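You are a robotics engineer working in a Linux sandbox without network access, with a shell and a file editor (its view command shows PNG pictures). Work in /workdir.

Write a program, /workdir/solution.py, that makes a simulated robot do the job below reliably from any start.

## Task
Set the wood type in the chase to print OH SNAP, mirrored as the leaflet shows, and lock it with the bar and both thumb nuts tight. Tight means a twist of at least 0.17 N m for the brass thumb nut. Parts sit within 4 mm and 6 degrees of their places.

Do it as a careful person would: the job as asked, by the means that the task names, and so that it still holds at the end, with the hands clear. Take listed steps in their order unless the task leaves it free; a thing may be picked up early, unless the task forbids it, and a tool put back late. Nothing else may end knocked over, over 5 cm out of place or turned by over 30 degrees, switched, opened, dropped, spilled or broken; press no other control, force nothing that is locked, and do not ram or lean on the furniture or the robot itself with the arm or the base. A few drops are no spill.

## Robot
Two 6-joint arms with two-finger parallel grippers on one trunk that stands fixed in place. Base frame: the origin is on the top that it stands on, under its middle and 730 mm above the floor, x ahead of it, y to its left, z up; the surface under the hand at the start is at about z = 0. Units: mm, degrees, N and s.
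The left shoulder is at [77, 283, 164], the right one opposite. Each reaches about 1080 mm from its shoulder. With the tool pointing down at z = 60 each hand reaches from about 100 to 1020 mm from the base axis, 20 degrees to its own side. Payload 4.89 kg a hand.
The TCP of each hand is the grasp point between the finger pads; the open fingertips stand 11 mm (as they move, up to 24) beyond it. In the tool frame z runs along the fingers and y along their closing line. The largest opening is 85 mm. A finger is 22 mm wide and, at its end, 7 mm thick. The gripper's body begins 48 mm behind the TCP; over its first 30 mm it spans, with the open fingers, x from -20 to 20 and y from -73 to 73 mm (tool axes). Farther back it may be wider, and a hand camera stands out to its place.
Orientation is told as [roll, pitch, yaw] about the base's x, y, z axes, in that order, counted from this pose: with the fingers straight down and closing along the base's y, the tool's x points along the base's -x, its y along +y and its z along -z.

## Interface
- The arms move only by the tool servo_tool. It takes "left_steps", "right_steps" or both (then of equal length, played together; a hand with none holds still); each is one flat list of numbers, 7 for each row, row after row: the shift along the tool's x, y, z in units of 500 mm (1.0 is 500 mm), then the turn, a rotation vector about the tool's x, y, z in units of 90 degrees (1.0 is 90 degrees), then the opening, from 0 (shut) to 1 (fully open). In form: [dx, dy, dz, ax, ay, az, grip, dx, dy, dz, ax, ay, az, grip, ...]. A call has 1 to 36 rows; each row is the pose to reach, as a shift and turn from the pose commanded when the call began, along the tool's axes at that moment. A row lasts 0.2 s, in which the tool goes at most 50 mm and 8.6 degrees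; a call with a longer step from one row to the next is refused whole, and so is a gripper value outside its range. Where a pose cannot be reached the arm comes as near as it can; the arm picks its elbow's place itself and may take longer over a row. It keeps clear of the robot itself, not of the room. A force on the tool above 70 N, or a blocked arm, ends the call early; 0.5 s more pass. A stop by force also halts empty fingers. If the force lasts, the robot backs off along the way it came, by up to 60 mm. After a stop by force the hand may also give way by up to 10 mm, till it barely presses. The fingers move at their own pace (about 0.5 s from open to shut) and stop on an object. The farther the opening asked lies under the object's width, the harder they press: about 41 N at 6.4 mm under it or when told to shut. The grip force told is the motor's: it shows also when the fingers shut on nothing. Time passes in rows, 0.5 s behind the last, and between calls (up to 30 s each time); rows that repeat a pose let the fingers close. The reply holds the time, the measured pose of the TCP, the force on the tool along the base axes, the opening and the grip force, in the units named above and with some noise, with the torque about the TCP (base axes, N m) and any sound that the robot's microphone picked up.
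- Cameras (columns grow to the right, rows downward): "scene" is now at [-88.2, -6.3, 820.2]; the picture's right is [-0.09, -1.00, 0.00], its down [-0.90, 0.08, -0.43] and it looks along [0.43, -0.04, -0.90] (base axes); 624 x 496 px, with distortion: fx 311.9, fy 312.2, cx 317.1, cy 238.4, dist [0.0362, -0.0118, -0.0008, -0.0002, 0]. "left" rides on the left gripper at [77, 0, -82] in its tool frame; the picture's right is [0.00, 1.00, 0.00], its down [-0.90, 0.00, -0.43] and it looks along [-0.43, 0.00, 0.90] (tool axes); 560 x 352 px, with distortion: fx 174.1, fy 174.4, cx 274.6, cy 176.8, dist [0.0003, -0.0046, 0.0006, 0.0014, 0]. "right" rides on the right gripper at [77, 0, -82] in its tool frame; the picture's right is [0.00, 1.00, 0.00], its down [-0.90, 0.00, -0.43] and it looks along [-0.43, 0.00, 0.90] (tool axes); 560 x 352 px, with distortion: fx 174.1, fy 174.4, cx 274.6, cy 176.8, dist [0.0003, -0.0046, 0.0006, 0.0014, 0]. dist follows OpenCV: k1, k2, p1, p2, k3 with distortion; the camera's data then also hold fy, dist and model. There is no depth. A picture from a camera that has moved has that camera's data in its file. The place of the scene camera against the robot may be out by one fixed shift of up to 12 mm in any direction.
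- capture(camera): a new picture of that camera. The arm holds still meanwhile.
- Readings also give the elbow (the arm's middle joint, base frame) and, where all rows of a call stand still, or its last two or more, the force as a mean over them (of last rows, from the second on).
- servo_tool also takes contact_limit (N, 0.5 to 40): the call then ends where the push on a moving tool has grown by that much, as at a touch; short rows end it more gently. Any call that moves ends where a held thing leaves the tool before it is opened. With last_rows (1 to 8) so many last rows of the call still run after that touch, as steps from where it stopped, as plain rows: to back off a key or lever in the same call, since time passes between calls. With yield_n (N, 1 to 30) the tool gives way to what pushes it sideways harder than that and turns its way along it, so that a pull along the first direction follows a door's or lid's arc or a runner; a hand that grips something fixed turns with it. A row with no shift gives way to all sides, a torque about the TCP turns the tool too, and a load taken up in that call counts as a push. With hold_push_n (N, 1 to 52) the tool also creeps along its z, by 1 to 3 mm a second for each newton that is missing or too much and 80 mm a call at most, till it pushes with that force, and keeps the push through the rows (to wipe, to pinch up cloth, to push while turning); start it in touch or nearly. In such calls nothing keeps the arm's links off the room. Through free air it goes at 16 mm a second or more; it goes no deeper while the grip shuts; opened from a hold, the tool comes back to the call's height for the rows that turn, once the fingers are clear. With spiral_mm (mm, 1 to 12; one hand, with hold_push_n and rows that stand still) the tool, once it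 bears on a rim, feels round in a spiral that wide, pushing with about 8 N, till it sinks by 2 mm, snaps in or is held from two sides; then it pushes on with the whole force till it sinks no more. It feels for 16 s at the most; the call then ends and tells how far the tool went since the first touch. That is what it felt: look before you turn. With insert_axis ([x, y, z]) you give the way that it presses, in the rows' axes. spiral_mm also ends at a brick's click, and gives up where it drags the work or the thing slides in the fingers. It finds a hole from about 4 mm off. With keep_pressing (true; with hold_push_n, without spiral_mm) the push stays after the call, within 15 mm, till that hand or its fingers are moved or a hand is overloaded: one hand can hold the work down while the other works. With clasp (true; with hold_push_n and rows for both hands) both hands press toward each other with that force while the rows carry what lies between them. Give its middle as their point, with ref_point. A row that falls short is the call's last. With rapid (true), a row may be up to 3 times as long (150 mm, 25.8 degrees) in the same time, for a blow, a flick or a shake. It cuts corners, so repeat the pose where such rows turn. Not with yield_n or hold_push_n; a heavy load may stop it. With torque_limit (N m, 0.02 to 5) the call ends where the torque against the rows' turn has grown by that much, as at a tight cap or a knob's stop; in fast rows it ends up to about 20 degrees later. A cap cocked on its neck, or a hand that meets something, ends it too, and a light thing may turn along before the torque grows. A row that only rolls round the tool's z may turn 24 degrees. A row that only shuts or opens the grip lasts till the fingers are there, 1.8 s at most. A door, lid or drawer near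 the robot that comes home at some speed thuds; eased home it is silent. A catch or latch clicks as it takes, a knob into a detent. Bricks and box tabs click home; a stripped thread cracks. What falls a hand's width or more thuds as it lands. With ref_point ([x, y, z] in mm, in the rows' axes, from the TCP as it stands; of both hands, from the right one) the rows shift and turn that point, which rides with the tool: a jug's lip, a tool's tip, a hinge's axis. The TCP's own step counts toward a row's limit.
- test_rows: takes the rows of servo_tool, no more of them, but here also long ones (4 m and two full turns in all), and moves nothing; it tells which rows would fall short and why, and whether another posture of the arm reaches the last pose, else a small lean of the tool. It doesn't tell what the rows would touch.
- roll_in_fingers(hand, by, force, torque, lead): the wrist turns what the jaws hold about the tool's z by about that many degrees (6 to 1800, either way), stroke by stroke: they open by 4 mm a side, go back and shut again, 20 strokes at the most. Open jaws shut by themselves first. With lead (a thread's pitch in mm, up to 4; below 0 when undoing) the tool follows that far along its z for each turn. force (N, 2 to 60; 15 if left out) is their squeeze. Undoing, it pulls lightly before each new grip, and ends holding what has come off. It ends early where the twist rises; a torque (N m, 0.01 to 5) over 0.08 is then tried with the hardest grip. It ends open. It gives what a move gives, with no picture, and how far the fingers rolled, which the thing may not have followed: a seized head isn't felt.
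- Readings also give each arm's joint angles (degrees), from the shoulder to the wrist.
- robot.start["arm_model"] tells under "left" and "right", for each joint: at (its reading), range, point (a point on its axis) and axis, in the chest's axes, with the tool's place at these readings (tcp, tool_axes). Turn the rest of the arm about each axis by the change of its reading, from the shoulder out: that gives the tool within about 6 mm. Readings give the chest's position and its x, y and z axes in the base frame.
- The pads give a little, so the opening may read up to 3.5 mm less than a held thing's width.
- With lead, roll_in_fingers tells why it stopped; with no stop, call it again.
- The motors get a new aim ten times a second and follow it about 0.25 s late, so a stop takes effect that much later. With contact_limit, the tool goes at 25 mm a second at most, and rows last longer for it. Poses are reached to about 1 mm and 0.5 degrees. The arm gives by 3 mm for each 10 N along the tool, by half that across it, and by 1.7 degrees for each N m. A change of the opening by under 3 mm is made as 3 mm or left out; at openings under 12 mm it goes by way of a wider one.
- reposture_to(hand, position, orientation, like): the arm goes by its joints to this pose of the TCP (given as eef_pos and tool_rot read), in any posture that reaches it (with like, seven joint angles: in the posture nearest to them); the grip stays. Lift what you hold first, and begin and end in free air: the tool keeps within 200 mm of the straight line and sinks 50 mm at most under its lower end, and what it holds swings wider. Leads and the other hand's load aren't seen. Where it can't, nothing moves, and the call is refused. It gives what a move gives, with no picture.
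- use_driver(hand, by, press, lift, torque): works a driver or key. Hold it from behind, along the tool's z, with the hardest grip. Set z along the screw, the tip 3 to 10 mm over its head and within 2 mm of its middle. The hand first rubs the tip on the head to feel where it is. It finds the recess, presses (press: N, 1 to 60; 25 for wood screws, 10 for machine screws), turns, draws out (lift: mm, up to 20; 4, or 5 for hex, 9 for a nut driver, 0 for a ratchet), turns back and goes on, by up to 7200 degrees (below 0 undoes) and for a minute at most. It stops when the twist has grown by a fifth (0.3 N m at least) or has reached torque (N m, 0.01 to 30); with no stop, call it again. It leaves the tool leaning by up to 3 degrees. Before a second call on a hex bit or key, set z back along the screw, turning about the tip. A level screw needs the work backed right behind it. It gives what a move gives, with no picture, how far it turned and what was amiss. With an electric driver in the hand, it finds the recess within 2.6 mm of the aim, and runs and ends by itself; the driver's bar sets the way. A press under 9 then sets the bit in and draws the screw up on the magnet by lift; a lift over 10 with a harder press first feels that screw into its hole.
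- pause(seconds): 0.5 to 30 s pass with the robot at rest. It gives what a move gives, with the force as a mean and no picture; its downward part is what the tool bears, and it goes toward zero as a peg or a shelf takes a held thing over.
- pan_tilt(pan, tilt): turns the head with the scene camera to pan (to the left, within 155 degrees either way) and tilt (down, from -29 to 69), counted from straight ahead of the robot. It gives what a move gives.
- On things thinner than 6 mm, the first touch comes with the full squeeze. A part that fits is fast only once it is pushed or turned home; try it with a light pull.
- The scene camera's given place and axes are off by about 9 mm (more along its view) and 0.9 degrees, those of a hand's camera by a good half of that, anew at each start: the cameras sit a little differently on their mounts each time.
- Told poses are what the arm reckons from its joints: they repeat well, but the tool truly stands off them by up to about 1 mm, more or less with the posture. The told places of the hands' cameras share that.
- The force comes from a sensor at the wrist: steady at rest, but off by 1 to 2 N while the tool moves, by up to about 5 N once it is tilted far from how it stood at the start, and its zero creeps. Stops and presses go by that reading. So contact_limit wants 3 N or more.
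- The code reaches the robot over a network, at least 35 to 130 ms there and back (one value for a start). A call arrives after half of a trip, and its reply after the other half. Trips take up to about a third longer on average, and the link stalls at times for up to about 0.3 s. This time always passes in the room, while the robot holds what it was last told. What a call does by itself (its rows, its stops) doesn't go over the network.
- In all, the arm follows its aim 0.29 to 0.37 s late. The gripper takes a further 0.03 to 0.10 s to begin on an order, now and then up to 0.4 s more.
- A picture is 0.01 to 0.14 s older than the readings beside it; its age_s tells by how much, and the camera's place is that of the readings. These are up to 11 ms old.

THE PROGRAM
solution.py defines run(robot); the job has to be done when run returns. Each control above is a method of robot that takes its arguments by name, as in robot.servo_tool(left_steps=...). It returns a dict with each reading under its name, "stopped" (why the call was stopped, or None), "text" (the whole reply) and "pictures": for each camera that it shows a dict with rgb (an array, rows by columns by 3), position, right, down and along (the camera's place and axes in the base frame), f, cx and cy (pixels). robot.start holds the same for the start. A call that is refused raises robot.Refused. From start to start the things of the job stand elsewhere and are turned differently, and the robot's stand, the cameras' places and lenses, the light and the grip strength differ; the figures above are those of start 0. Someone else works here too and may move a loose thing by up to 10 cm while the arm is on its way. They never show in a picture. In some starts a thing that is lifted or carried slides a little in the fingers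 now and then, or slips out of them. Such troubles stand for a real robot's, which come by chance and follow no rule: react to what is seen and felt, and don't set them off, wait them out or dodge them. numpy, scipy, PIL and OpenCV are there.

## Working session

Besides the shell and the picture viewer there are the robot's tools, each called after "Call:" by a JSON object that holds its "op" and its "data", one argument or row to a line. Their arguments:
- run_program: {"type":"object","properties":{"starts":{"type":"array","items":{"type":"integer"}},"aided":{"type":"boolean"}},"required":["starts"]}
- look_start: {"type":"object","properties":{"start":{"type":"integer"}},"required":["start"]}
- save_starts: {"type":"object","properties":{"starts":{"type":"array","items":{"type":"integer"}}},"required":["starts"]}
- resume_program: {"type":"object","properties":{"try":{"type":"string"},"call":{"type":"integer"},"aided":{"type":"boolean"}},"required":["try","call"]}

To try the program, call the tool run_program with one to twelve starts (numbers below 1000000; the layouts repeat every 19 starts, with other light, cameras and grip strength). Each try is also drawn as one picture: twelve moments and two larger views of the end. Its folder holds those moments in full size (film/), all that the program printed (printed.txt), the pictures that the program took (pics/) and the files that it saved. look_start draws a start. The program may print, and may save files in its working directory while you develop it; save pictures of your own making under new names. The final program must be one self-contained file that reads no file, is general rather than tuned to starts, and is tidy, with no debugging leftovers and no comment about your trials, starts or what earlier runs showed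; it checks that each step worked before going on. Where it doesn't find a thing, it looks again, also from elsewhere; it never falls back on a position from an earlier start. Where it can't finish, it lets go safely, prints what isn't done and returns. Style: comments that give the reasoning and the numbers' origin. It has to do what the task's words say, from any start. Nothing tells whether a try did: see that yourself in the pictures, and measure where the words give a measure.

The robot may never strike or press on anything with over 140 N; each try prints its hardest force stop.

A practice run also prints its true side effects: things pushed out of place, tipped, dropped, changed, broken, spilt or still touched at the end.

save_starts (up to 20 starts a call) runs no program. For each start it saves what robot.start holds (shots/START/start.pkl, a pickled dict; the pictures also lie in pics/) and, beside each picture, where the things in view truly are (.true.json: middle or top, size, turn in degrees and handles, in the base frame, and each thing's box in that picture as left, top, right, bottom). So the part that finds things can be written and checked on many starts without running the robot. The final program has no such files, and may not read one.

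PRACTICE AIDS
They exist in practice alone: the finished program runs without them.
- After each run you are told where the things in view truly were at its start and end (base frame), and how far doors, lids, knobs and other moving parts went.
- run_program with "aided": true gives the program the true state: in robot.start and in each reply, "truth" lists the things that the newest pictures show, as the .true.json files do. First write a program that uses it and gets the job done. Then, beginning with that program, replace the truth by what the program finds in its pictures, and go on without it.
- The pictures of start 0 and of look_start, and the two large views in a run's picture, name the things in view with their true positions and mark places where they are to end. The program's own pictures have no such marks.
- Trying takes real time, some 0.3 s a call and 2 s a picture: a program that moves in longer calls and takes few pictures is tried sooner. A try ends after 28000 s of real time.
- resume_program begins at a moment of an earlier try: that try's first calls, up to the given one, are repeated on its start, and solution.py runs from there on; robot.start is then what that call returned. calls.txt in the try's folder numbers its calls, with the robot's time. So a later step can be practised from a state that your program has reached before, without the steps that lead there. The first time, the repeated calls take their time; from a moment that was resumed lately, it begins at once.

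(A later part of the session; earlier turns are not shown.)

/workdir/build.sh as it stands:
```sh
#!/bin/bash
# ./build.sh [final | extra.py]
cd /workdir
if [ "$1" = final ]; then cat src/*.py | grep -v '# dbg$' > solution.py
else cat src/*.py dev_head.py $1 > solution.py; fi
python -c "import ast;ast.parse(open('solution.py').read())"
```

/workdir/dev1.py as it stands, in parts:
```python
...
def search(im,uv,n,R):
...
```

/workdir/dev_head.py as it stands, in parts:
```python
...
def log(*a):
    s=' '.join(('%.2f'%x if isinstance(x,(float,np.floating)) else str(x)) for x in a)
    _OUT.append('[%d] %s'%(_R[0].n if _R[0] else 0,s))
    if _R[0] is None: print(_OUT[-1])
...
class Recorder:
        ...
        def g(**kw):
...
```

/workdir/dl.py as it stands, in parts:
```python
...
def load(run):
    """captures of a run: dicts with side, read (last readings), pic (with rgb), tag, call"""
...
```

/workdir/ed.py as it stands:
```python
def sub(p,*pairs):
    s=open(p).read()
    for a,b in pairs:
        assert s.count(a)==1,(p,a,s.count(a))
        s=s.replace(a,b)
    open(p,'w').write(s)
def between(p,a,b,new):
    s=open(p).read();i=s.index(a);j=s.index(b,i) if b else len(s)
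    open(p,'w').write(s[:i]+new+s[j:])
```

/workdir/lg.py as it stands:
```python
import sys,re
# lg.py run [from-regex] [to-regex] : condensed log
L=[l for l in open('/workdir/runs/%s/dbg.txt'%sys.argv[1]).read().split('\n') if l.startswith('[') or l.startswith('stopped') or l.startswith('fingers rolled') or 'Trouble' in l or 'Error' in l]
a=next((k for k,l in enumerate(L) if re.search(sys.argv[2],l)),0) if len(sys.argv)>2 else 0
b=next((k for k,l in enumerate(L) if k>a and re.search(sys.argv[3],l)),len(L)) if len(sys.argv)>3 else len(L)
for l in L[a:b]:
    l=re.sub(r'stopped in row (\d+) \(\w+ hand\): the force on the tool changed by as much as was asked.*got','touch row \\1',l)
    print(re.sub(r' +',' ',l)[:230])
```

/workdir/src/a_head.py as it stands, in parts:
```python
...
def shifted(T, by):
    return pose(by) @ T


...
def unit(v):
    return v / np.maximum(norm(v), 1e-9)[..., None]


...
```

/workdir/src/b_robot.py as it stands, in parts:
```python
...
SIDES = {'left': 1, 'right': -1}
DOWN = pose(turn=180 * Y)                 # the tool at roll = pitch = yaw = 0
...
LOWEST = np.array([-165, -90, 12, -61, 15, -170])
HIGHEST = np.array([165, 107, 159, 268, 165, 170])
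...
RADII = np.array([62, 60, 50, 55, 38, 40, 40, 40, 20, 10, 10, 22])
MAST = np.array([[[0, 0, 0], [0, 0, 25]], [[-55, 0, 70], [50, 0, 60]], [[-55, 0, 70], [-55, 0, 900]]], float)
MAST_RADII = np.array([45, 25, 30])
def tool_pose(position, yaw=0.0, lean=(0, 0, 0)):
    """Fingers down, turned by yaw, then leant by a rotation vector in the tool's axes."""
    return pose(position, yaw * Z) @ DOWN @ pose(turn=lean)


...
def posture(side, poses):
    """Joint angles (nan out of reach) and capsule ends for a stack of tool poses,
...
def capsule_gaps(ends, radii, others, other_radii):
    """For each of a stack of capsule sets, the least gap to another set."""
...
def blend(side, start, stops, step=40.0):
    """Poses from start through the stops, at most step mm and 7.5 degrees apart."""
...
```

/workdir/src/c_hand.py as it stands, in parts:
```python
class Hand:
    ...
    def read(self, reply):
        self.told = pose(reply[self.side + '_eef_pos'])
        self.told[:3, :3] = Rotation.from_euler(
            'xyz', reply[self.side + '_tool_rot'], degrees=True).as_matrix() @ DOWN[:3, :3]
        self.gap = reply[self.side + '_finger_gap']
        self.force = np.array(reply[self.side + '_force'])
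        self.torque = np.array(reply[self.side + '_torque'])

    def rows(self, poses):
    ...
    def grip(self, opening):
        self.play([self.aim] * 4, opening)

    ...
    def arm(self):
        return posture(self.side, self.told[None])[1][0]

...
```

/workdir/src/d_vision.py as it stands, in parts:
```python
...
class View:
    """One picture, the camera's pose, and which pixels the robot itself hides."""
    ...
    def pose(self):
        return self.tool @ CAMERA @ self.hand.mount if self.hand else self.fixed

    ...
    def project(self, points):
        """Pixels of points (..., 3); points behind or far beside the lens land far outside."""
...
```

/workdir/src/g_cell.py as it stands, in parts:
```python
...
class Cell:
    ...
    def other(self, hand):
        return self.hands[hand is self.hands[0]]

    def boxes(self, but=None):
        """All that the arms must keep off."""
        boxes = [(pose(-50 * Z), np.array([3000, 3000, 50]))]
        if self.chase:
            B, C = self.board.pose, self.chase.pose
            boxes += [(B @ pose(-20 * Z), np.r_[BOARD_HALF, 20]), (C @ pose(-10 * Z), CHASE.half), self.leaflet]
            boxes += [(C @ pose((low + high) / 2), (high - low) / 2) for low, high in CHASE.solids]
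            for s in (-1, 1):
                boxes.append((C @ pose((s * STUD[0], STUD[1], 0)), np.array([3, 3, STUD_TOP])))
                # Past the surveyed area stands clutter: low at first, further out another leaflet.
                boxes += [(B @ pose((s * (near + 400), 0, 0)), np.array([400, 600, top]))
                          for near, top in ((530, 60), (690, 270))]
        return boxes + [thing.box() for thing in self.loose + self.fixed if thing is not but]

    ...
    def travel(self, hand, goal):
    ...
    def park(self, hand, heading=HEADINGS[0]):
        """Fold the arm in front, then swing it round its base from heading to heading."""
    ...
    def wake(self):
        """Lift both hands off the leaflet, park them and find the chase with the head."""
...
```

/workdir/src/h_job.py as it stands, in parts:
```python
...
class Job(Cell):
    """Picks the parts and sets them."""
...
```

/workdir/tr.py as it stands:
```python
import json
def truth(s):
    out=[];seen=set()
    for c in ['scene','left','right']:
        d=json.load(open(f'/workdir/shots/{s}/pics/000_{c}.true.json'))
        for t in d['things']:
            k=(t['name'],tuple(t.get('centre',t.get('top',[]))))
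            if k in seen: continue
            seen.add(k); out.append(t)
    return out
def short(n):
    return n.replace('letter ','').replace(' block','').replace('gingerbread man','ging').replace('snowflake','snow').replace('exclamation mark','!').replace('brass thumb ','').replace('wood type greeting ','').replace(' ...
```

View /workdir/runs/012_start1/film/07_247s.png

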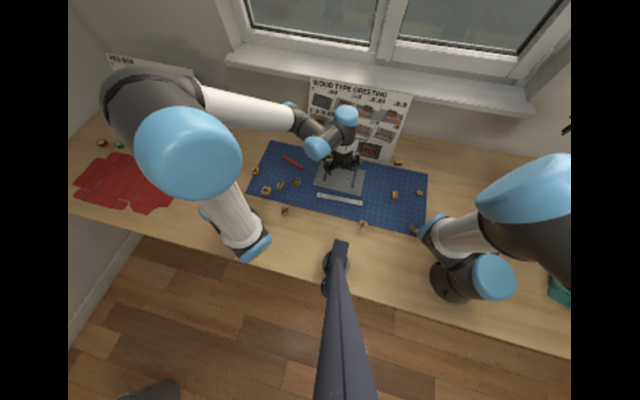

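```bash
cd /workdir && cat dl.py | head -60; cat > t31.py <<'E'
import pickle,sys,numpy as np,json
exec(''.join(open('src/'+f).read() for f in ('a_head.py','b_robot.py','c_hand.py','d_vision.py')))
from tr import truth
ims=[]
for s in (0,4,9,10,3,6):
    st=pickle.load(open('shots/%d/start.pkl'%s,'rb'))
    c=[t for t in truth(s) if 'chase' in t['name']][0]['centre']
    row=[]
    for cam in ('scene','left','right'):
        v=View(st['pictures'][cam]);im=v.rgb.copy()
        for dx,z,col in ((315,250,(255,0,0)),(380,0,(0,255,0))):
            P=np.array([[c[0]+dx,y,z] for y in range(-900,900,25)],float)
            for u in v.project(P): cv2.circle(im,tuple(int(a) for a in u),1,col,-1)
        row.append(im[:352,:560] if cam!='scene' else im[:352,32:592])
    ims.append(np.hstack(row))
cv2.imwrite('v/a.png',np.vstack(ims[:4])[...,::-1])
E
python t31.py
```

```text
import pickle,glob,numpy as np
from PIL import Image
def load(run):
    """captures of a run: dicts with side, read (last readings), pic (with rgb), tag, call"""
    L=pickle.load(open(f'/workdir/runs/{run}/log.pkl','rb'))
    files=[f for f in sorted(glob.glob(f'/workdir/runs/{run}/pics/*.png'),key=lambda f:int(f.split('/')[-1].split('_')[0])) if '/000_' not in f]
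    out=[];last=L[0][2];tag=();k=0;truth=None;call=0
    for name,kw,r in L[1:]:
        if name=='tag':
            tag=kw
            if kw[0]=='truth': truth=kw[1]
            continue
        call+=1
        if 'left_eef_pos' in r: last=r
        for cam,p in r.get('pictures',{}).items():
            p=dict(p);assert cam in files[k],(cam,files[k]);p['rgb']=np.array(Image.open(files[k]).convert('RGB'));k+=1
            out.append(dict(side=cam,read=last,pic=p,tag=tag,call=call,file=files[k-1]));tag=()
    return out,truth
def sheet(ims,out,cols,scale=1):
    import cv2
    ims=[cv2.resize(i,None,fx=scale,fy=scale,interpolation=cv2.INTER_AREA if scale<1 else cv2.INTER_CUBIC) if scale!=1 else i for i in ims]
    h=max(i.shape[0] for i in ims);w=max(i.shape[1] for i in ims);W=np.zeros((h*((len(ims)+cols-1)//cols),w*cols,3),'u1')
    for k,i in enumerate(ims):
        if i.ndim==2: i=np.dstack([i]*3)
        W[h*(k//cols):h*(k//cols)+i.shape[0],w*(k%cols):w*(k%cols)+i.shape[1]]=i
    Image.fromarray(W).save(out)
```

View /workdir/v/a.png

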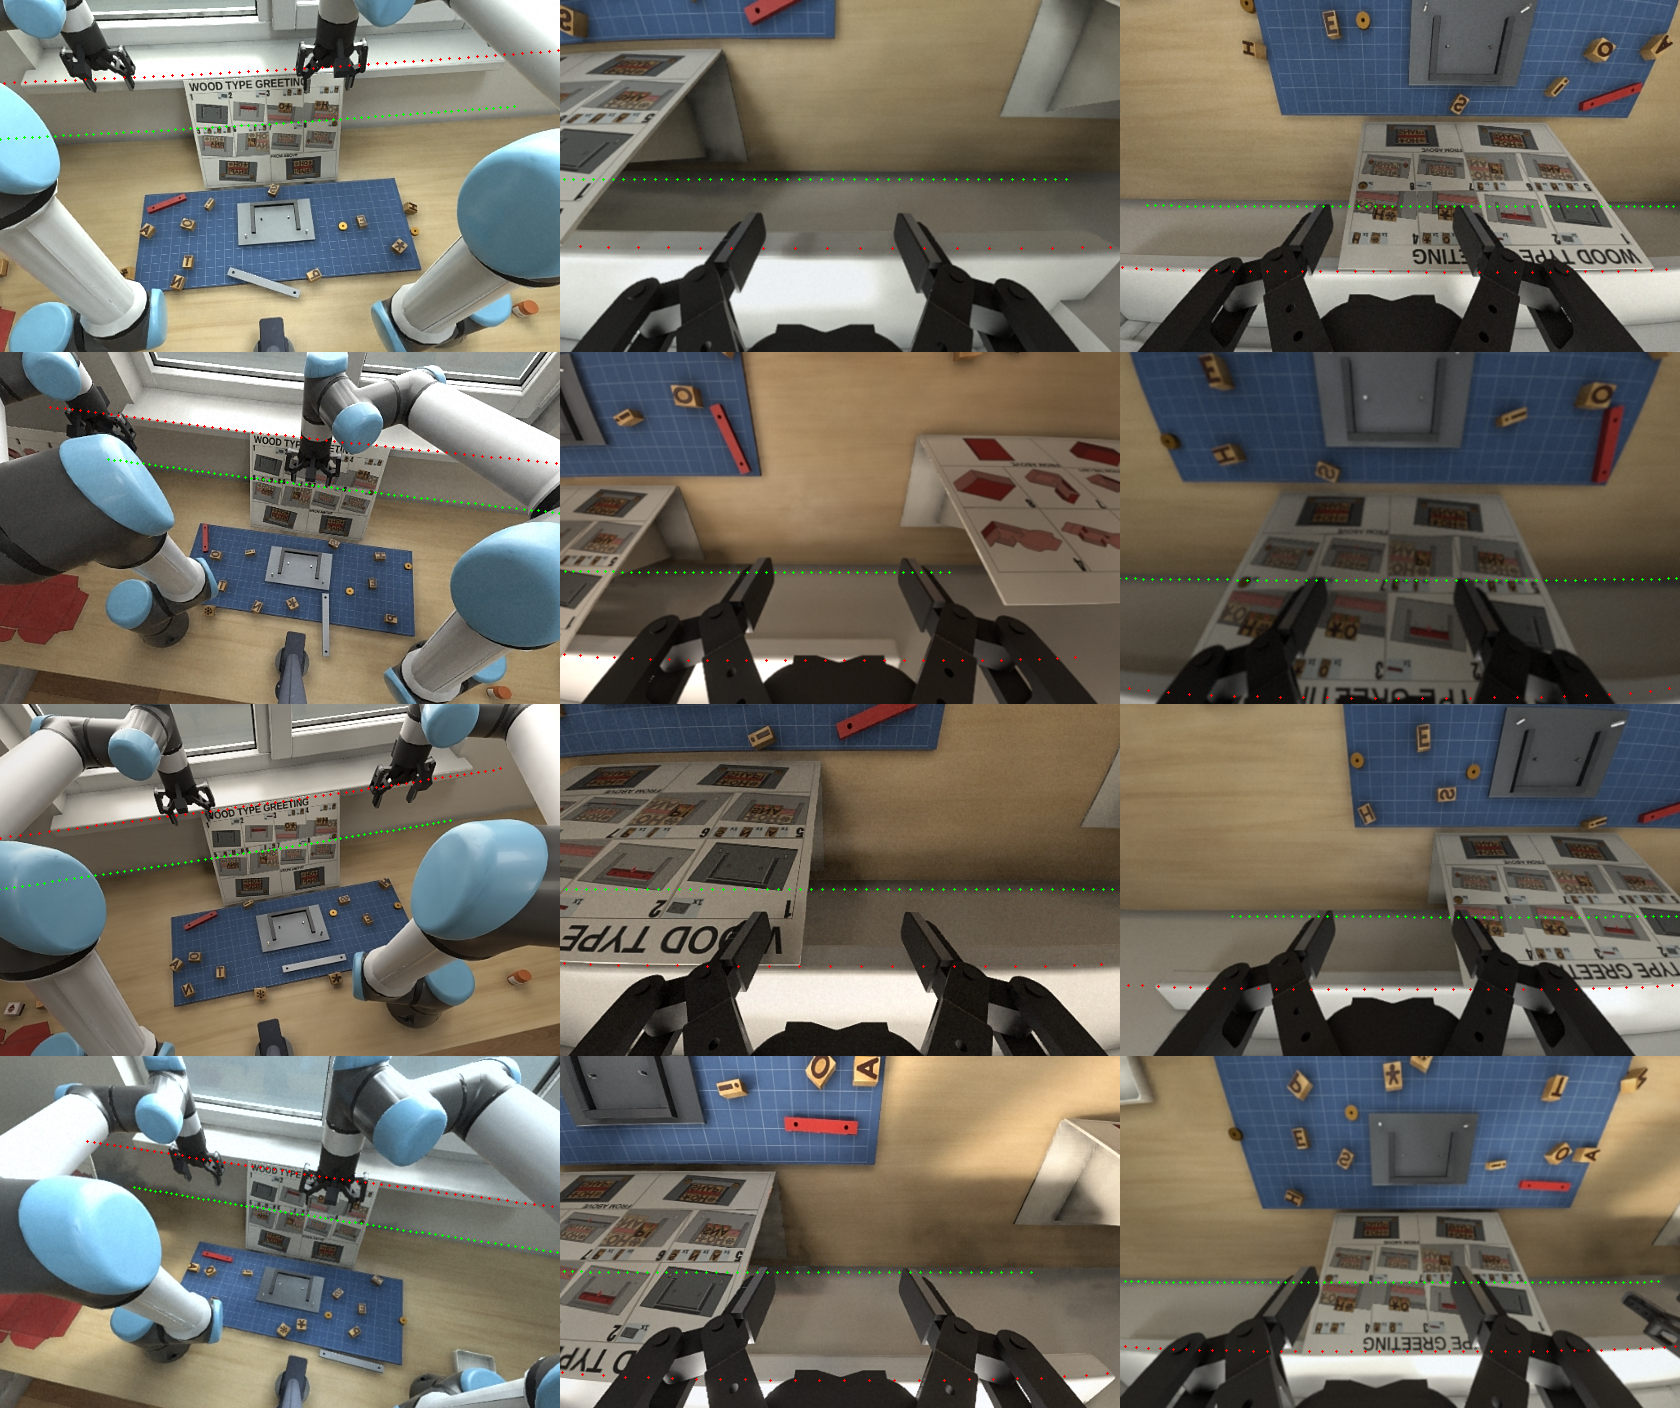

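```bash
cd /workdir; python lg.py 012_start10 | grep -n -i "survey\|step N" | head -20; python lg.py 012_start10 "step N" | head -20; python lg.py 012_start3 "step P" | head -50
```

```text
13:[82] survey space [393. 366. 17.] tilt 0 sure 0 score 168 lead 104 share 0.81 match 1.00 | space d [-0.7 0.3 -0.1] tilt 0
14:[82] survey bar [ 118. -165. 6.] tilt 0 sure 0 score 222 lead 92 share 0.71 match 1.00 | bar d [-0.4 0.4 -0.1] tilt 0
15:[82] survey snowf [164. 62. 23.] tilt 0 sure 1 score 122 lead 29 share 0.64 match 0.89 | snowf d [0.4 0.5 0.4] tilt 0
16:[82] survey P [ 209. -164. 23.] tilt 0 sure 1 score 121 lead 32 share 0.72 match 0.87 | P d [-0.7 0.1 0.2] tilt 0
17:[82] survey S [335. -94. 23.] tilt 0 sure 1 score 135 lead 49 share 0.60 match 0.77 | S d [-1. 0.5 0.2] tilt 0
18:[82] survey ginge [195. 8. 23.] tilt 0 sure 1 score 149 lead 50 share 0.65 match 0.88 | ginge d [-0. 0.8 0.1] tilt 0
19:[82] survey O [323. 367. 23.] tilt 0 sure 1 score 166 lead 67 share 0.83 match 0.94 | O d [-0.3 0.1 0.3] tilt 0
20:[82] survey E [ 295. -180. 23.] tilt 0 sure 1 score 115 lead 11 share 0.70 match 0.86 | E d [-0.3 -0.2 0. ] tilt 0
21:[82] survey T [210. 315. 23.] tilt 0 sure 1 score 135 lead 44 share 0.82 match 0.92 | T d [-0.3 -0.2 -0. ] tilt 0
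22:[82] survey H [ 418. -223. 23.] tilt 0 sure 1 score 103 lead 25 share 0.70 match 0.81 | H d [-0.4 -0.7 -0.3] tilt 0
23:[82] survey A [325. 431. 23.] tilt 0 sure 1 score 155 lead 50 share 0.82 match 0.91 | A d [-0.4 -0.1 0.5] tilt 0
24:[82] survey N [190. 473. 19.] tilt 23 sure 1 score 104 lead 10 share 0.73 match 0.95 | N d [-0.3 -0.7 0. ] tilt 22
25:[82] survey nut [250. -74. 16.] tilt 0 sure 1 score 52 lead 33 share 0.60 match 1.00 | nut d [-0.4 1. 0. ] tilt 0
26:[82] survey nut [ 287. -319. 17.] tilt 0 sure 1 score 57 lead 25 share 0.73 match 1.00 | nut d [-0.5 -0.3 -1.1] tilt 0
27:[82] survey ! [346. 237. 22.] tilt 0 sure 1 score 90 lead 10 share 0.73 match 0.70 | ! d [-0.3 -1.4 0.9] tilt 0
83:[210] == step N cpu 53
101:[249] == step N cpu 54
120:[301] == step N cpu 56
140:[354] == step N cpu 59
159:[405] == step N cpu 61
[210] == step N cpu 53
[210] aside N left [0. 0. 0.] lean 29.62 grip [1. 0. 0.] [ 0. 0.71 -0.71] [ 0. -14.52 14.52] opening 44.00
[214] test left hand would fall short: row 3, 4, 5 (row 3: the arm would meet the robot's body; short by 5.0 mm and 0.0 degrees; no clear posture reaches the last pose from here; it does with the tool 
[214] aside N left [0. 0. 0.] lean 29.62 grip [-1. -0. -0.] [ 0. 0.71 -0.71] [ 0. -14.52 14.52] opening 44.00
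[218] test left hand would fall short: row 3, 4, 5 (row 3: the arm would meet the robot's body; short by 5.0 mm and 0.0 degrees; no clear posture reaches the last pose from here; it does with the tool 
[218] aside N left [0. 0. 0.] lean 29.62 grip [1. 0. 0.] [ 0. 0.71 -0.71] [ 0. -17. 17.] opening 44.00
[222] test left hand would fall short: row 4, 5 (ro (row 4: the arm would meet the robot's body; short by 10.0 mm and 0.0 degrees; no clear posture reaches the last pose from here; it does with the tool
[222] aside N left [0. 0. 0.] lean 29.62 grip [-1. -0. -0.] [ 0. 0.71 -0.71] [ 0. -17. 17.] opening 44.00
[226] test left hand would fall short: row 4, 5 (ro (row 4: the arm would meet the robot's body; short by 9.0 mm and 0.0 degrees; no clear posture reaches the last pose from here; it does with the tool 
[226] aside N left [0. 0. 0.] lean 29.62 grip [1. 0. 0.] [ 0. 0.71 -0.71] [ 0. -19.82 19.82] opening 44.00
[230] test left hand would fall short: row 4, 5 (ro (row 4: the arm would meet the robot's body; short by 5.0 mm and 0.0 degrees; no clear posture reaches the last pose from here; it does with the tool 
[230] aside N left [0. 0. 0.] lean 29.62 grip [-1. -0. -0.] [ 0. 0.71 -0.71] [ 0. -19.82 19.82] opening 44.00
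[234] test left hand would fall short: row 4, 5 (ro (row 4: the arm would meet the robot's body; short by 5.0 mm and 0.0 degrees; no clear posture reaches the last pose from here; it does with the tool 
[234] aside N right [0. 0. 0.] lean 29.62 grip [-1. -0. -0.] [ 0. 0.71 -0.71] [ 0. -14.52 14.52] opening 44.00
[242] test right hand would fall short: row 3, 4, 5 (row 3: the arm would meet the robot's body; short by 3.0 mm and 0.0 degrees; no clear posture reaches the last pose from here)
[242] aside N right [0. 0. 0.] lean 29.62 grip [1. 0. 0.] [ 0. 0.71 -0.71] [ 0. -14.52 14.52] opening 44.00
[249] test right hand would fall short: row 3, 4, 5 (row 3: the arm would meet the robot's body; short by 5.0 mm and 0.0 degrees; no clear posture reaches the last pose from here)
[249] SETBACK no grip on the N was found
[249] == step N cpu 54
[260] inspect 2 N [190. 473. 19.] tilt 22 sure 1 score 122 lead 68 share 0.70 match 0.95 | N d [-0.4 0.5 -0.6] tilt 22
[260] == step P cpu 38
[268] inspect 2 E [ 346. -330. 23.] tilt 0 sure 1 score 114 lead 32 share 0.82 match 0.79 | E d [-0.6 -0.4 0.3] tilt 0
[279] inspect 2 P [ 159. -289. 12.] tilt 89 sure 1 score 65 lead 17 share 0.77 match 0.74 | P d [-0.8 -0.2 0.2] tilt 90
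[279] aside P right [ -0. -90. -0.] lean 30.04 grip [0. 1. 0.] [-0.87 0. 0.5 ] [17.22 0. -9.94] opening 52.00
[288] hover right P [ 159. -290. 12.] tilt 89 sure 1 score 25 lead 0 share 0.86 match nan | P d [-0.8 0.5 0.1] tilt 90
[291] gripped 34.00 34.00 [ 0.5 0.1 -0.9]
[293] in hand P share [0.77 0.59] shift [ 0.07 -0. -0.23] turn [-0. -0.22 0. ] grip [16.67 0. -9.78]
[298] put aside [ -0. -90. -0.] [ 444.8 -419.9 39.6] [0.3 0.4 1. ]
[301] == step P cpu 41
[305] inspect 2 P [ 435. -420. 23.] tilt 89 sure 0 score 103 lead 17 share 0.60 match 0.38 | P d [-0.7 -0.5 0.1] tilt 90
[307] inspect 3 P [ 435. -420. 23.] tilt 89 sure 0 score 91 lead 6 share 0.53 match 0.37 | P d [-0.5 -0.3 -0.1] tilt 90
[307] aside P left [0. 0. 0.] lean 44.94 grip [0. 1. 0.] [-0.71 0. -0.71] [14.06 0. 14.06] opening 52.00
[312] test left hand would fall short: row 36 (row (row 36: the arm would meet the robot's body; short by 10.0 mm and 1.0 degrees; no clear posture reaches the last pose from here; it does with the too
[313] test left hand would fall short: row 36 (row (row 36: the arm would meet the robot's body; short by 10.0 mm and 1.0 degrees; no clear posture reaches the last pose from here; it does with the too
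[314] test left hand would fall short: row 36 (row (row 36: the arm would meet the robot's body; short by 34.0 mm and 0.0 degrees; no clear posture reaches the last pose from here; it does with the too
[315] test left hand would fall short: row 36 (row (row 36: the arm would meet the robot's body; short by 34.0 mm and 0.0 degrees; no clear posture reaches the last pose from here; it does with the too
[316] test left hand would fall short: row 36 (row (row 36: the arm would meet the robot's body; short by 10.0 mm and 1.0 degrees; no clear posture reaches the last pose from here; it does with the too
[317] test left hand would fall short: row 36 (row (row 36: the arm would meet the robot's body; short by 10.0 mm and 1.0 degrees; no clear posture reaches the last pose from here; it does with the too
[318] test left hand would fall short: row 36 (row (row 36: the arm would meet the robot's body; short by 10.0 mm and 1.0 degrees; no clear posture reaches the last pose from here; it does with the too
[319] test left hand would fall short: row 36 (row (row 36: the arm would meet the robot's body; short by 13.0 mm and 0.0 degrees; no clear posture reaches the last pose from here; it does with the too
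[319] no way left [ 390.84 -419.97 66.94] from [437.17 561.73 379.75] [False False False False True]
[319] aside P left [0. 0. 0.] lean 44.94 grip [-0. -1. -0.] [-0.71 0. -0.71] [14.06 0. 14.06] opening 52.00
[320] test left hand would fall short: row 36 (row (row 36: the arm would meet the robot's body; short by 10.0 mm and 2.0 degrees; no clear posture reaches the last pose from here; it does with the too
[321] test left hand would fall short: row 36 (row (row 36: the arm would meet the robot's body; short by 10.0 mm and 2.0 degrees; no clear posture reaches the last pose from here; it does with the too
[322] test left hand would fall short: row 36 (row (row 36: the arm would meet the robot's body; short by 34.0 mm and 1.0 degrees; no clear posture reaches the last pose from here; it does with the too
[323] test left hand would fall short: row 36 (row (row 36: the arm would meet the robot's body; short by 34.0 mm and 1.0 degrees; no clear posture reaches the last pose from here; it does with the too
[324] test left hand would fall short: row 36 (row (row 36: the arm would meet the robot's body; short by 10.0 mm and 2.0 degrees; no clear posture reaches the last pose from here; it does with the too
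[325] test left hand would fall short: row 36 (row (row 36: the arm would meet the robot's body; short by 10.0 mm and 2.0 degrees; no clear posture reaches the last pose from here; it does with the too
[326] test left hand would fall short: row 36 (row (row 36: the arm would meet the robot's body; short by 10.0 mm and 2.0 degrees; no clear posture reaches the last pose from here; it does with the too
[327] test left hand would fall short: row 36 (row (row 36: the arm would meet the robot's body; short by 10.0 mm and 7.0 degrees; no clear posture reaches the last pose from here; it does with the too
[327] no way left [ 390.84 -419.97 66.94] from [437.17 561.73 379.75] [ True False False False False]
[327] aside P left [0. 0. 0.] lean 44.94 grip [0. 1. 0.] [-0.71 0. -0.71] [16.53 0. 16.53] opening 52.00
[328] test left hand would fall short: row 36 (row (row 36: the arm would meet the robot's body; short by 11.0 mm and 1.0 degrees; no clear posture reaches the last pose from here; it does with the too
[329] test left hand would fall short: row 36 (row (row 36: the arm would meet the robot's body; short by 11.0 mm and 1.0 degrees; no clear posture reaches the last pose from here; it does with the too
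[330] test left hand would fall short: row 35, 36 ( (row 35: the arm would meet the robot's body; short by 5.0 mm and 0.0 degrees; no clear posture reaches the last pose from here; it does with the tool
[331] test left hand would fall short: row 35, 36 ( (row 35: the arm would meet the robot's body; short by 5.0 mm and 0.0 degrees; no clear posture reaches the last pose from here; it does with the tool
[332] test left hand would fall short: row 36 (row (row 36: the arm would meet the robot's body; short by 11.0 mm and 1.0 degrees; no clear posture reaches the last pose from here; it does with the too
[333] test left hand would fall short: row 36 (row (row 36: the arm would meet the robot's body; short by 11.0 mm and 1.0 degrees; no clear posture reaches the last pose from here; it does with the too
[334] test left hand would fall short: row 36 (row (row 36: the arm would meet the robot's body; short by 11.0 mm and 1.0 degrees; no clear posture reaches the last pose from here; it does with the too
[335] test left hand would fall short: row 36 (row (row 36: the arm would meet the robot's body; short by 17.0 mm and 0.0 degrees; no clear posture reaches the last pose from here; it does with the too
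[335] no way left [ 388.36 -419.98 69.42] from [437.17 561.73 379.75] [ True False False False False]
[335] aside P left [0. 0. 0.] lean 44.94 grip [-0. -1. -0.] [-0.71 0. -0.71] [16.53 0. 16.53] opening 52.00
[336] test left hand would fall short: row 36 (row (row 36: the arm would meet the robot's body; short by 11.0 mm and 2.0 degrees; no clear posture reaches the last pose from here; it does with the too
[337] test left hand would fall short: row 36 (row (row 36: the arm would meet the robot's body; short by 11.0 mm and 2.0 degrees; no clear posture reaches the last pose from here; it does with the too
[338] test left hand would fall short: row 35, 36 ( (row 35: the arm would meet the robot's body; short by 5.0 mm and 1.0 degrees; no clear posture reaches the last pose from here; it does with the tool
[339] test left hand would fall short: row 35, 36 ( (row 35: the arm would meet the robot's body; short by 5.0 mm and 1.0 degrees; no clear posture reaches the last pose from here; it does with the tool
[340] test left hand would fall short: row 36 (row (row 36: the arm would meet the robot's body; short by 11.0 mm and 2.0 degrees; no clear posture reaches the last pose from here; it does with the too
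[341] test left hand would fall short: row 36 (row (row 36: the arm would meet the robot's body; short by 11.0 mm and 2.0 degrees; no clear posture reaches the last pose from here; it does with the too
[342] test left hand would fall short: row 36 (row (row 36: the arm would meet the robot's body; short by 11.0 mm and 2.0 degrees; no clear posture reaches the last pose from here; it does with the too
[343] test left hand would fall short: row 36 (row (row 36: the arm would meet the robot's body; short by 9.0 mm and 7.0 degrees; no clear posture reaches the last pose from here; it does with the toolTraceback (most recent call last):
  File "/workdir/lg.py", line 8, in <module>
    print(re.sub(r' +',' ',l)[:230])
    ~~~~~^^^^^^^^^^^^^^^^^^^^^^^^^^^
BrokenPipeError: [Errno 32] Broken pipe
Traceback (most recent call last):
  File "/workdir/lg.py", line 8, in <module>
    print(re.sub(r' +',' ',l)[:230])
    ~~~~~^^^^^^^^^^^^^^^^^^^^^^^^^^^
BrokenPipeError: [Errno 32] Broken pipe
```

```bash
cd /workdir && cat dv.py | head -30; python - <<'E'
from tr import *
import numpy as np
print(truth(10)[3])
for s in range(19):
    o=[]
    for t in truth(s):
        if 'tilt' in t and t['size'][2]<30 and t['size'][0]<300:
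            c=np.array(t['centre']);r=min(np.hypot(c[0]-60,c[1]-420),np.hypot(c[0]-60,c[1]+420))
            if r<240 or np.hypot(c[0],c[1])<170: o.append('%s(%d,%d,r%d,t%d)'%(short(t['name']),c[0],c[1],r,t['tilt']))
    print(s,len([t for t in truth(s) if 'tilt' in t and t['size'][2]<30 and t['size'][0]<300]),*o)
E
```

```text
import os;os.environ['OMP_NUM_THREADS']='1'
import glob as _g
for _f in sorted(_g.glob('/workdir/src/*.py')): exec(compile(open(_f).read(),_f,'exec'))
exec(compile(open("/workdir/dev_head.py").read(),"dev_head","exec"))
from dl import *
from tr import short
import time,sys
cv2.setNumThreads(1)
np.set_printoptions(suppress=True,precision=2,linewidth=200)
RUNS=['006_start2']+['007_start%d'%k for k in (19,1,3,4,5,6,7,8,9)]
class FR:
    def __init__(s,r): s.start=r
def views_of(run,links=True):
    C,T=load(run);H={s:Hand(FR(C[0]['read']),s) for s in SIDES};V=[]
    for c in C:
        for h in H.values(): h.read(c['read'])
        arms=[(e,r) for h in H.values() for e,r in zip(h.arm()[:3 if h.side==c['side'] else 12],RADII)]+list(zip(MAST,MAST_RADII)) if links else []
        v=View(c['pic'],H.get(c['side']),arms);v.tag=c['tag'] or ('',);v.side=c['side'];v.call=c['call'];v.file=c['file'];V.append(v)
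    return V,H,T
def draw(view,things,s=3,crop=None,held=False,mask=False):
    im=view.rgb.copy()
    if mask: im[view.hidden]=im[view.hidden]//2+np.array([0,60,0],'u1')
    im=cv2.resize(im,None,fx=s,fy=s,interpolation=cv2.INTER_CUBIC)
    for t in things:
        uv=visible_edges(t,view)[2]
        for a in uv: cv2.circle(im,tuple(((a+.5)*s-.5).round().astype(int)),1 if s>2 else 0,(0,255,0),-1)
    if crop is not None:
        u,v=(view.project(np.array(crop[0],float))*s).astype(int);k=crop[1]*s
        u=np.clip(u,0,im.shape[1]);v=np.clip(v,0,im.shape[0]);im=np.pad(im,((k,k),(k,k),(0,0)))[v:v+2*k,u:u+2*k]
    return im
{'name': 'snowflake block', 'centre': [164.0, 62.0, 23.0], 'size': [32.0, 34.0, 23.0], 'yaw': -115.0, 'tilt': 0, 'foot_top_z': [11.0, 34.0], 'box': [308, 267, 323, 282]}
0 14 ging(256,-369,r202,t0) snow(242,378,r186,t22) n(204,240,r230,t0)
1 13 snow(219,365,r168,t0) n(151,257,r186,t0) p(214,-272,r213,t0)
2 14 snow(167,284,r173,t90) p(157,-292,r160,t90)
3 13 n(230,273,r224,t0) p(158,-289,r163,t90) bar(121,9,r415,t0)
4 13 snow(122,288,r145,t23) a(247,388,r189,t0) p(180,-291,r176,t0) bar(134,-89,r339,t6)
5 13 ging(120,-20,r404,t21) o(274,408,r214,t0) n(122,269,r163,t0) p(155,-208,r232,t0) bar(94,-138,r284,t4)
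6 13 o(260,312,r227,t0) n(125,19,r406,t24) p(119,-34,r390,t0) bar(48,225,r195,t0)
7 14
8 14 ging(225,-299,r204,t0) snow(172,240,r212,t25)
9 13 ging(172,-221,r228,t24)
10 13 n(190,472,r140,t22)
11 13 snow(100,206,r217,t0) n(93,130,r291,t0)
12 12 p(253,-393,r194,t0)
13 14 ging(207,-262,r215,t0) n(180,235,r220,t29)
14 14 ging(279,-395,r220,t0) o(282,391,r223,t90) n(170,314,r152,t0) p(159,23,r409,t90)
15 14 ging(234,-258,r237,t0)
16 13 n(166,233,r214,t90) p(158,-273,r176,t0)
17 13 ging(217,-341,r175,t0) snow(163,-15,r417,t0) n(229,287,r215,t0) bar(155,-253,r192,t5)
18 14 ging(205,-324,r173,t0)
```

```bash
cd /workdir && cat > t32.py <<'E'
from dv import *
import re
def pair_gaps(A,ra,B,rb):
    return np.array([[capsule_gaps(A[None,i:i+1],ra[i:i+1],B[j:j+1],rb[j:j+1])[0] for j in range(len(B))] for i in range(len(A))])
def pose_of(r,side):
    T=pose(r[side+'_eef_pos']);T[:3,:3]=Rotation.from_euler('xyz',r[side+'_tool_rot'],degrees=True).as_matrix()@DOWN[:3,:3];return T
def worst(side,T,O):
    j,e=posture(side,T[None]);e=e[0]
    G=[('other',pair_gaps(e,RADII,O,RADII)),('mast',pair_gaps(e,RADII,MAST,MAST_RADII)),('self',pair_gaps(e,RADII,e[:3],RADII[:3]))]
    G[0][1][0]=999;G[1][1][:2]=999;G[2][1][:5]=999
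    return [(n,*map(int,np.unravel_index(g.argmin(),g.shape)),int(g.min())) for n,g in G]
if __name__=='__main__':
  seen=set()
  for f in sorted(glob.glob('runs/01[12]*/log.pkl')):
    L=pickle.load(open(f,'rb'));last=L[0][2]
    for n,(name,kw,r) in enumerate(L):
        if name=='test_rows' and 'fall short' in r.get('text',''):
            side=list(kw)[0].split('_')[0];rows=np.reshape(list(kw.values())[0],(-1,7))
            m=re.search(r'\(row (\d+): ([^;]*); short by ([\d.]+)',r['text']);k=int(m[1])-1
            T=pose_of(last,side)@pose(rows[k,:3]*500,rows[k,3:6]*90)
            o='left' if side=='right' else 'right'
            w=worst(side,T,posture(o,pose_of(last,o)[None])[1][0])
            key=(f,side,str([x[:3] for x in w]))
            if key not in seen: print(f[5:16],n,side,m[2][:28],m[3],T[:3,3].round(),w)
            seen.add(key)
        elif 'left_eef_pos' in r: last=r
E
python t32.py | head -50
```

```text
012_start10 214 left the arm would meet the robot 5.0 [207. 465.  52.] [('other', 3, 3, 342), ('mast', 3, 2, 125), ('self', 10, 0, 37)]
012_start10 218 left the arm would meet the robot 5.0 [207. 465.  51.] [('other', 3, 3, 343), ('mast', 3, 2, 126), ('self', 9, 0, 37)]
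012_start10 242 right the arm would meet the robot 3.0 [208. 465.  51.] [('other', 8, 1, 32), ('mast', 3, 2, 64), ('self', 6, 2, 302)]
012_start14 143 left the arm would meet the robot 21.0 [174. 305. 111.] [('other', 11, 1, 414), ('mast', 2, 2, 218), ('self', 8, 1, 30)]
012_start14 153 left the arm would meet the robot 19.0 [281. 412. 110.] [('other', 3, 3, 263), ('mast', 3, 2, 30), ('self', 8, 1, 30)]
012_start3/ 312 left the arm would meet the robot 10.0 [ 392. -420.   66.] [('other', 7, 2, 38), ('mast', 3, 2, 22), ('self', 6, 2, 302)]
```

```bash
cd /workdir && cat > x2.py <<'E'
def _resume(robot):
    import re
    job=Job(robot);job.wake();rng=np.random.default_rng(int(abs(robot.start['left_eef_pos'][0])*10));out=[]
    def parts(side,P,idle):
        j,e=posture(side,P)
        ok=((j>LOWEST)&(j<HIGHEST)).all(1)
        return ok,np.array([capsule_gaps(e[:,1:],RADII[1:],idle,RADII),capsule_gaps(e[:,2:],RADII[2:],MAST,MAST_RADII),capsule_gaps(e[:,5:],RADII[5:],e[:,:3],RADII[:3])]).T
    for hand in job.hands:
        s=SIDES[hand.side];idle=job.other(hand)
        job.park(hand,40)
        for heading in (10,40,90,130,155):
            job.park(idle,heading);job.park(hand,10)
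            job.travel(hand,tool_pose((400,s*120,200),0))
            O=idle.arm();n=0
            hand.grip([85,45][heading in (40,130)])
            while n<70:
                pos=rng.uniform((0,-560,15),(560,560,[80,250][rng.integers(2)]),(3000,3));a=rng.uniform(0,2*np.pi,3000);l=rng.uniform(0,60,3000)
                P=np.array([tool_pose(p,y,(k*np.cos(b),k*np.sin(b),0)) for p,y,b,k in zip(pos,rng.uniform(-180,180,3000),a,l)])
                ok,g=parts(hand.side,P,O)
                for kind in (0,1,2):
                  m=0
                  for k in np.nonzero(ok&(g.argmin(1)==kind)&(g.min(1)<0)&(g.min(1)>-15))[0]:
                    D=unit(rng.normal(size=(30,3)))*110;D[:,2]=np.abs(D[:,2])*0.6
                    S=np.array([shifted(P[k],d) for d in D]);o2,g2=parts(hand.side,S,O);sc=np.where(o2,g2.min(1),-99)
                    if sc.max()<55: continue
                    S=S[sc.argmax()]
                    way=blend(hand.side,hand.aim,[S],20);o3,g3=parts(hand.side,way,O)
                    if not o3.all() or g3.min()<45: continue
                    way=way[np.unique(np.linspace(0,len(way)-1,8).astype(int))]
                    fine=np.array([shifted(S,(P[k]-S)[:3,3]*t) for t in np.arange(1,29)/28])
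                    if not parts(hand.side,fine,O)[0].all(): continue
                    rows=np.vstack([way,fine])
                    try: t=robot.test_rows(**hand.rows(rows))['text']
                    except robot.Refused as e: continue
                    out.append(dict(side=hand.side,idle=idle.told,gap=hand.gap,rows=rows,n0=len(way),text=t));n+=1;m+=1
                    if m==6: break
            _pk.dump(out,open('probes.pkl','wb'))
        job.park(hand,40);job.park(idle,40)
E
python - <<'E'
from ed import *
sub('src/g_cell.py',("""            for s in (-1, 1):
                boxes.append((C""","""            # Behind the board the window sill juts out 230 mm high, and past that is the wall.
            boxes += [(B @ pose((0, front + 300, 0)), np.array([3000, 300, top])) for front, top in ((320, 240), (385, 2000))]
            for s in (-1, 1):
                boxes.append((C"""))
E
./build.sh x2.py
```

```text
(no output)
```

Call:
{"op": "run_program", "data": {
  "starts": [0,4]
}}

```text
start 0: the program ran to its end; ended at 194 s after 782 calls; force stops 0; side effects: none; picture: runs/013_start0/film.png
truly, at the start (base frame, mm): gingerbread man block middle [256.0, -369.0, 23.0], turned -141.0 degrees; letter o block middle [377.0, 221.0, 23.0], turned 159.0 degrees; letter h block middle [381.0, -437.0, 17.0], turned 167.0 degrees; snowflake block middle [242.0, 378.0, 17.0], turned -90.0 degrees; letter s block middle [475.0, -33.0, 23.0], turned -118.0 degrees; letter n block middle [204.0, 240.0, 23.0], turned -110.0 degrees; letter a block middle [366.0, 334.0, 23.0], turned -123.0 degrees; letter p block middle [193.0, -121.0, 23.0], turned -158.0 degrees; exclamation mark block middle [441.0, 161.0, 23.0], turned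 -122.0 degrees; line spacer middle [457.0, 288.0, 17.0], turned 111.0 degrees; locking bar middle [186.0, 14.0, 16.0], turned 68.0 degrees; brass thumb nut middle [337.0, -225.0, 16.0], turned 18.0 degrees; brass thumb nut middle [308.0, -434.0, 5.0], turned 111.0 degrees; wood type greeting leaflet middle [610.0, -30.0, 133.0], turned -90.0 degrees; printing chase middle [370.0, -30.0, 27.0], turned -90.0 degrees; letter e block middle [345.0, -280.0, 23.0], turned -83.0 degrees
truly, at the end (base frame, mm): gingerbread man block middle [256.0, -369.0, 23.0], turned -141.0 degrees; letter o block middle [377.0, 221.0, 23.0], turned 159.0 degrees; letter h block middle [381.0, -437.0, 17.0], turned 167.0 degrees; letter s block middle [475.0, -33.0, 23.0], turned -118.0 degrees; letter n block middle [204.0, 240.0, 23.0], turned -110.0 degrees; letter a block middle [366.0, 334.0, 23.0], turned -123.0 degrees; letter p block middle [193.0, -121.0, 23.0], turned -158.0 degrees; exclamation mark block middle [441.0, 161.0, 23.0], turned -122.0 degrees; line spacer middle [457.0, 288.0, 17.0], turned 111.0 degrees; locking bar middle [186.0, 14.0, 16.0], turned 68.0 degrees; brass thumb nut middle [337.0, -225.0, 16.0], turned 18.0 degrees; brass thumb nut middle [308.0, -434.0, 5.0], turned 111.0 degrees; white tray middle [230.0, -630.0, 14.0], turned -90.0 degrees; box leaflet middle [519.0, 880.0, 133.0], turned -90.0 degrees

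start 4: the program ran to its end; ended at 209 s after 771 calls; force stops 0; side effects: none; picture: runs/013_start4/film.png
truly, at the start (base frame, mm): gingerbread man block middle [183.0, 25.0, 23.0], turned 127.0 degrees; letter o block middle [319.0, 314.0, 23.0], turned 177.0 degrees; letter h block middle [403.0, -252.0, 23.0], turned -168.0 degrees; snowflake block middle [122.0, 288.0, 17.0], turned -174.0 degrees; letter s block middle [429.0, -90.0, 23.0], turned -23.0 degrees; letter n block middle [155.0, 136.0, 23.0], turned 75.0 degrees; letter a block middle [247.0, 388.0, 23.0], turned -32.0 degrees; letter p block middle [180.0, -291.0, 23.0], turned -3.0 degrees; exclamation mark block middle [348.0, 198.0, 23.0], turned 20.0 degrees; line spacer middle [386.0, 371.0, 17.0], turned -165.0 degrees; locking bar middle [134.0, -89.0, 16.0], turned -173.0 degrees; brass thumb nut middle [258.0, -158.0, 16.0], turned 50.0 degrees; brass thumb nut middle [382.0, -351.0, 16.0], turned 179.0 degrees; wood type greeting leaflet middle [566.0, 15.0, 133.0], turned -90.0 degrees; printing chase middle [320.0, 20.0, 27.0], turned -90.0 degrees; blue project board middle [295.0, 20.0, 6.0], turned -90.0 degrees
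truly, at the end (base frame, mm): gingerbread man block middle [183.0, 25.0, 23.0], turned 127.0 degrees; letter o block middle [319.0, 314.0, 23.0], turned 177.0 degrees; letter h block middle [403.0, -252.0, 23.0], turned -168.0 degrees; snowflake block middle [122.0, 288.0, 17.0], turned -174.0 degrees; letter s block middle [429.0, -90.0, 23.0], turned -23.0 degrees; letter n block middle [155.0, 136.0, 23.0], turned 75.0 degrees; letter a block middle [247.0, 388.0, 23.0], turned -32.0 degrees; letter p block middle [180.0, -291.0, 23.0], turned -3.0 degrees; exclamation mark block middle [348.0, 198.0, 23.0], turned 20.0 degrees; line spacer middle [386.0, 371.0, 17.0], turned -165.0 degrees; locking bar middle [134.0, -89.0, 16.0], turned -173.0 degrees; brass thumb nut middle [258.0, -158.0, 16.0], turned 50.0 degrees; brass thumb nut middle [382.0, -351.0, 16.0], turned 179.0 degrees
```

```bash
cd /workdir && cat runs/013_start0/printed.txt | tail -5; cat > t33.py <<'E'
from t32 import *
D=[]
for f in glob.glob('runs/013*/probes.pkl'):
    for p in pickle.load(open(f,'rb')):
        m=re.search(r'\(row (\d+): ([^;]*); short by ([\d.]+)',p['text'])
        p['k']=int(m[1])-1 if m else None;p['why']=m[2] if m else 'ok';p['short']=float(m[3]) if m else 0
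        p['O']=posture('left' if p['side']=='right' else 'right',p['idle'][None])[1][0];D.append(p)
pickle.dump(D,open('probes.pkl','wb'))
print(collections.Counter((p['why'],p['k'] is not None and p['k']>p['n0']) for p in D))
S=collections.defaultdict(list)
for p in D:
    if p['k'] is None:
        w=min(worst(p['side'],p['rows'][-1],p['O']),key=lambda x:x[3]);S[w[:3]].append(-99)
    elif p['k']>p['n0'] and 'body' in p['why']:
        w=min(worst(p['side'],p['rows'][p['k']-1],p['O']),key=lambda x:x[3]);S[w[:3]].append(w[3])
for k in sorted(S):
    if len(S[k])>2: print(k,len(S[k]),np.percentile(S[k],(0,10,50,90,100)).round())
E
python t33.py
```

```text
Counter({("the arm would meet the robot's body", True): 805, ('the arm would meet the other arm', True): 416, ('ok', False): 226})
('mast', 3, 2) 28 [-99. -99. -10.  19.  32.]
('mast', 6, 2) 89 [-99. -99.   0.  20.  32.]
('mast', 7, 1) 7 [-99. -99. -99.   2.   3.]
('mast', 7, 2) 57 [-99. -99.   2.  22.  75.]
('mast', 8, 1) 77 [-99. -99. -99.   7.  19.]
('mast', 8, 2) 24 [-99. -99.   4.  17.  22.]
('mast', 9, 0) 13 [-99.  -6.   5.  13.  14.]
('mast', 9, 1) 56 [-99. -99. -99.   9.  24.]
('mast', 9, 2) 9 [-99. -99.   4.  17.  23.]
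('mast', 10, 0) 11 [-99.   0.   5.  13.  13.]
('mast', 10, 1) 59 [-99. -99. -99.   9.  17.]
('mast', 10, 2) 4 [ 1.  3.  8. 13. 15.]
('mast', 11, 1) 11 [-99. -99. -10.  14.  20.]
('mast', 11, 2) 31 [-99. -99. -99.  18.  25.]
('other', 7, 0) 3 [-99. -79.   2.  10.  12.]
('other', 7, 2) 9 [-99. -99.  27.  31.  32.]
('other', 8, 0) 24 [ 5. 10. 23. 35. 41.]
('other', 8, 1) 5 [-99. -55.  15.  26.  28.]
('other', 9, 0) 14 [12. 14. 28. 35. 37.]
('other', 10, 0) 9 [13. 19. 34. 40. 41.]
('other', 11, 1) 6 [-99. -99. -99. -42.  15.]
('self', 8, 0) 3 [17. 17. 18. 22. 23.]
('self', 8, 1) 129 [ 1. 14. 23. 32. 42.]
('self', 9, 0) 65 [-6. 14. 25. 38. 47.]
('self', 9, 1) 58 [-99.   9.  20.  29.  36.]
('self', 9, 2) 4 [17. 20. 28. 30. 30.]
('self', 10, 0) 44 [ 7. 10. 20. 36. 43.]
('self', 10, 1) 60 [ 7. 12. 20. 28. 51.]
('self', 10, 2) 4 [13. 15. 22. 26. 27.]
('self', 11, 0) 3 [14. 14. 14. 16. 17.]
('self', 11, 1) 108 [-1.  5. 15. 21. 31.]
```

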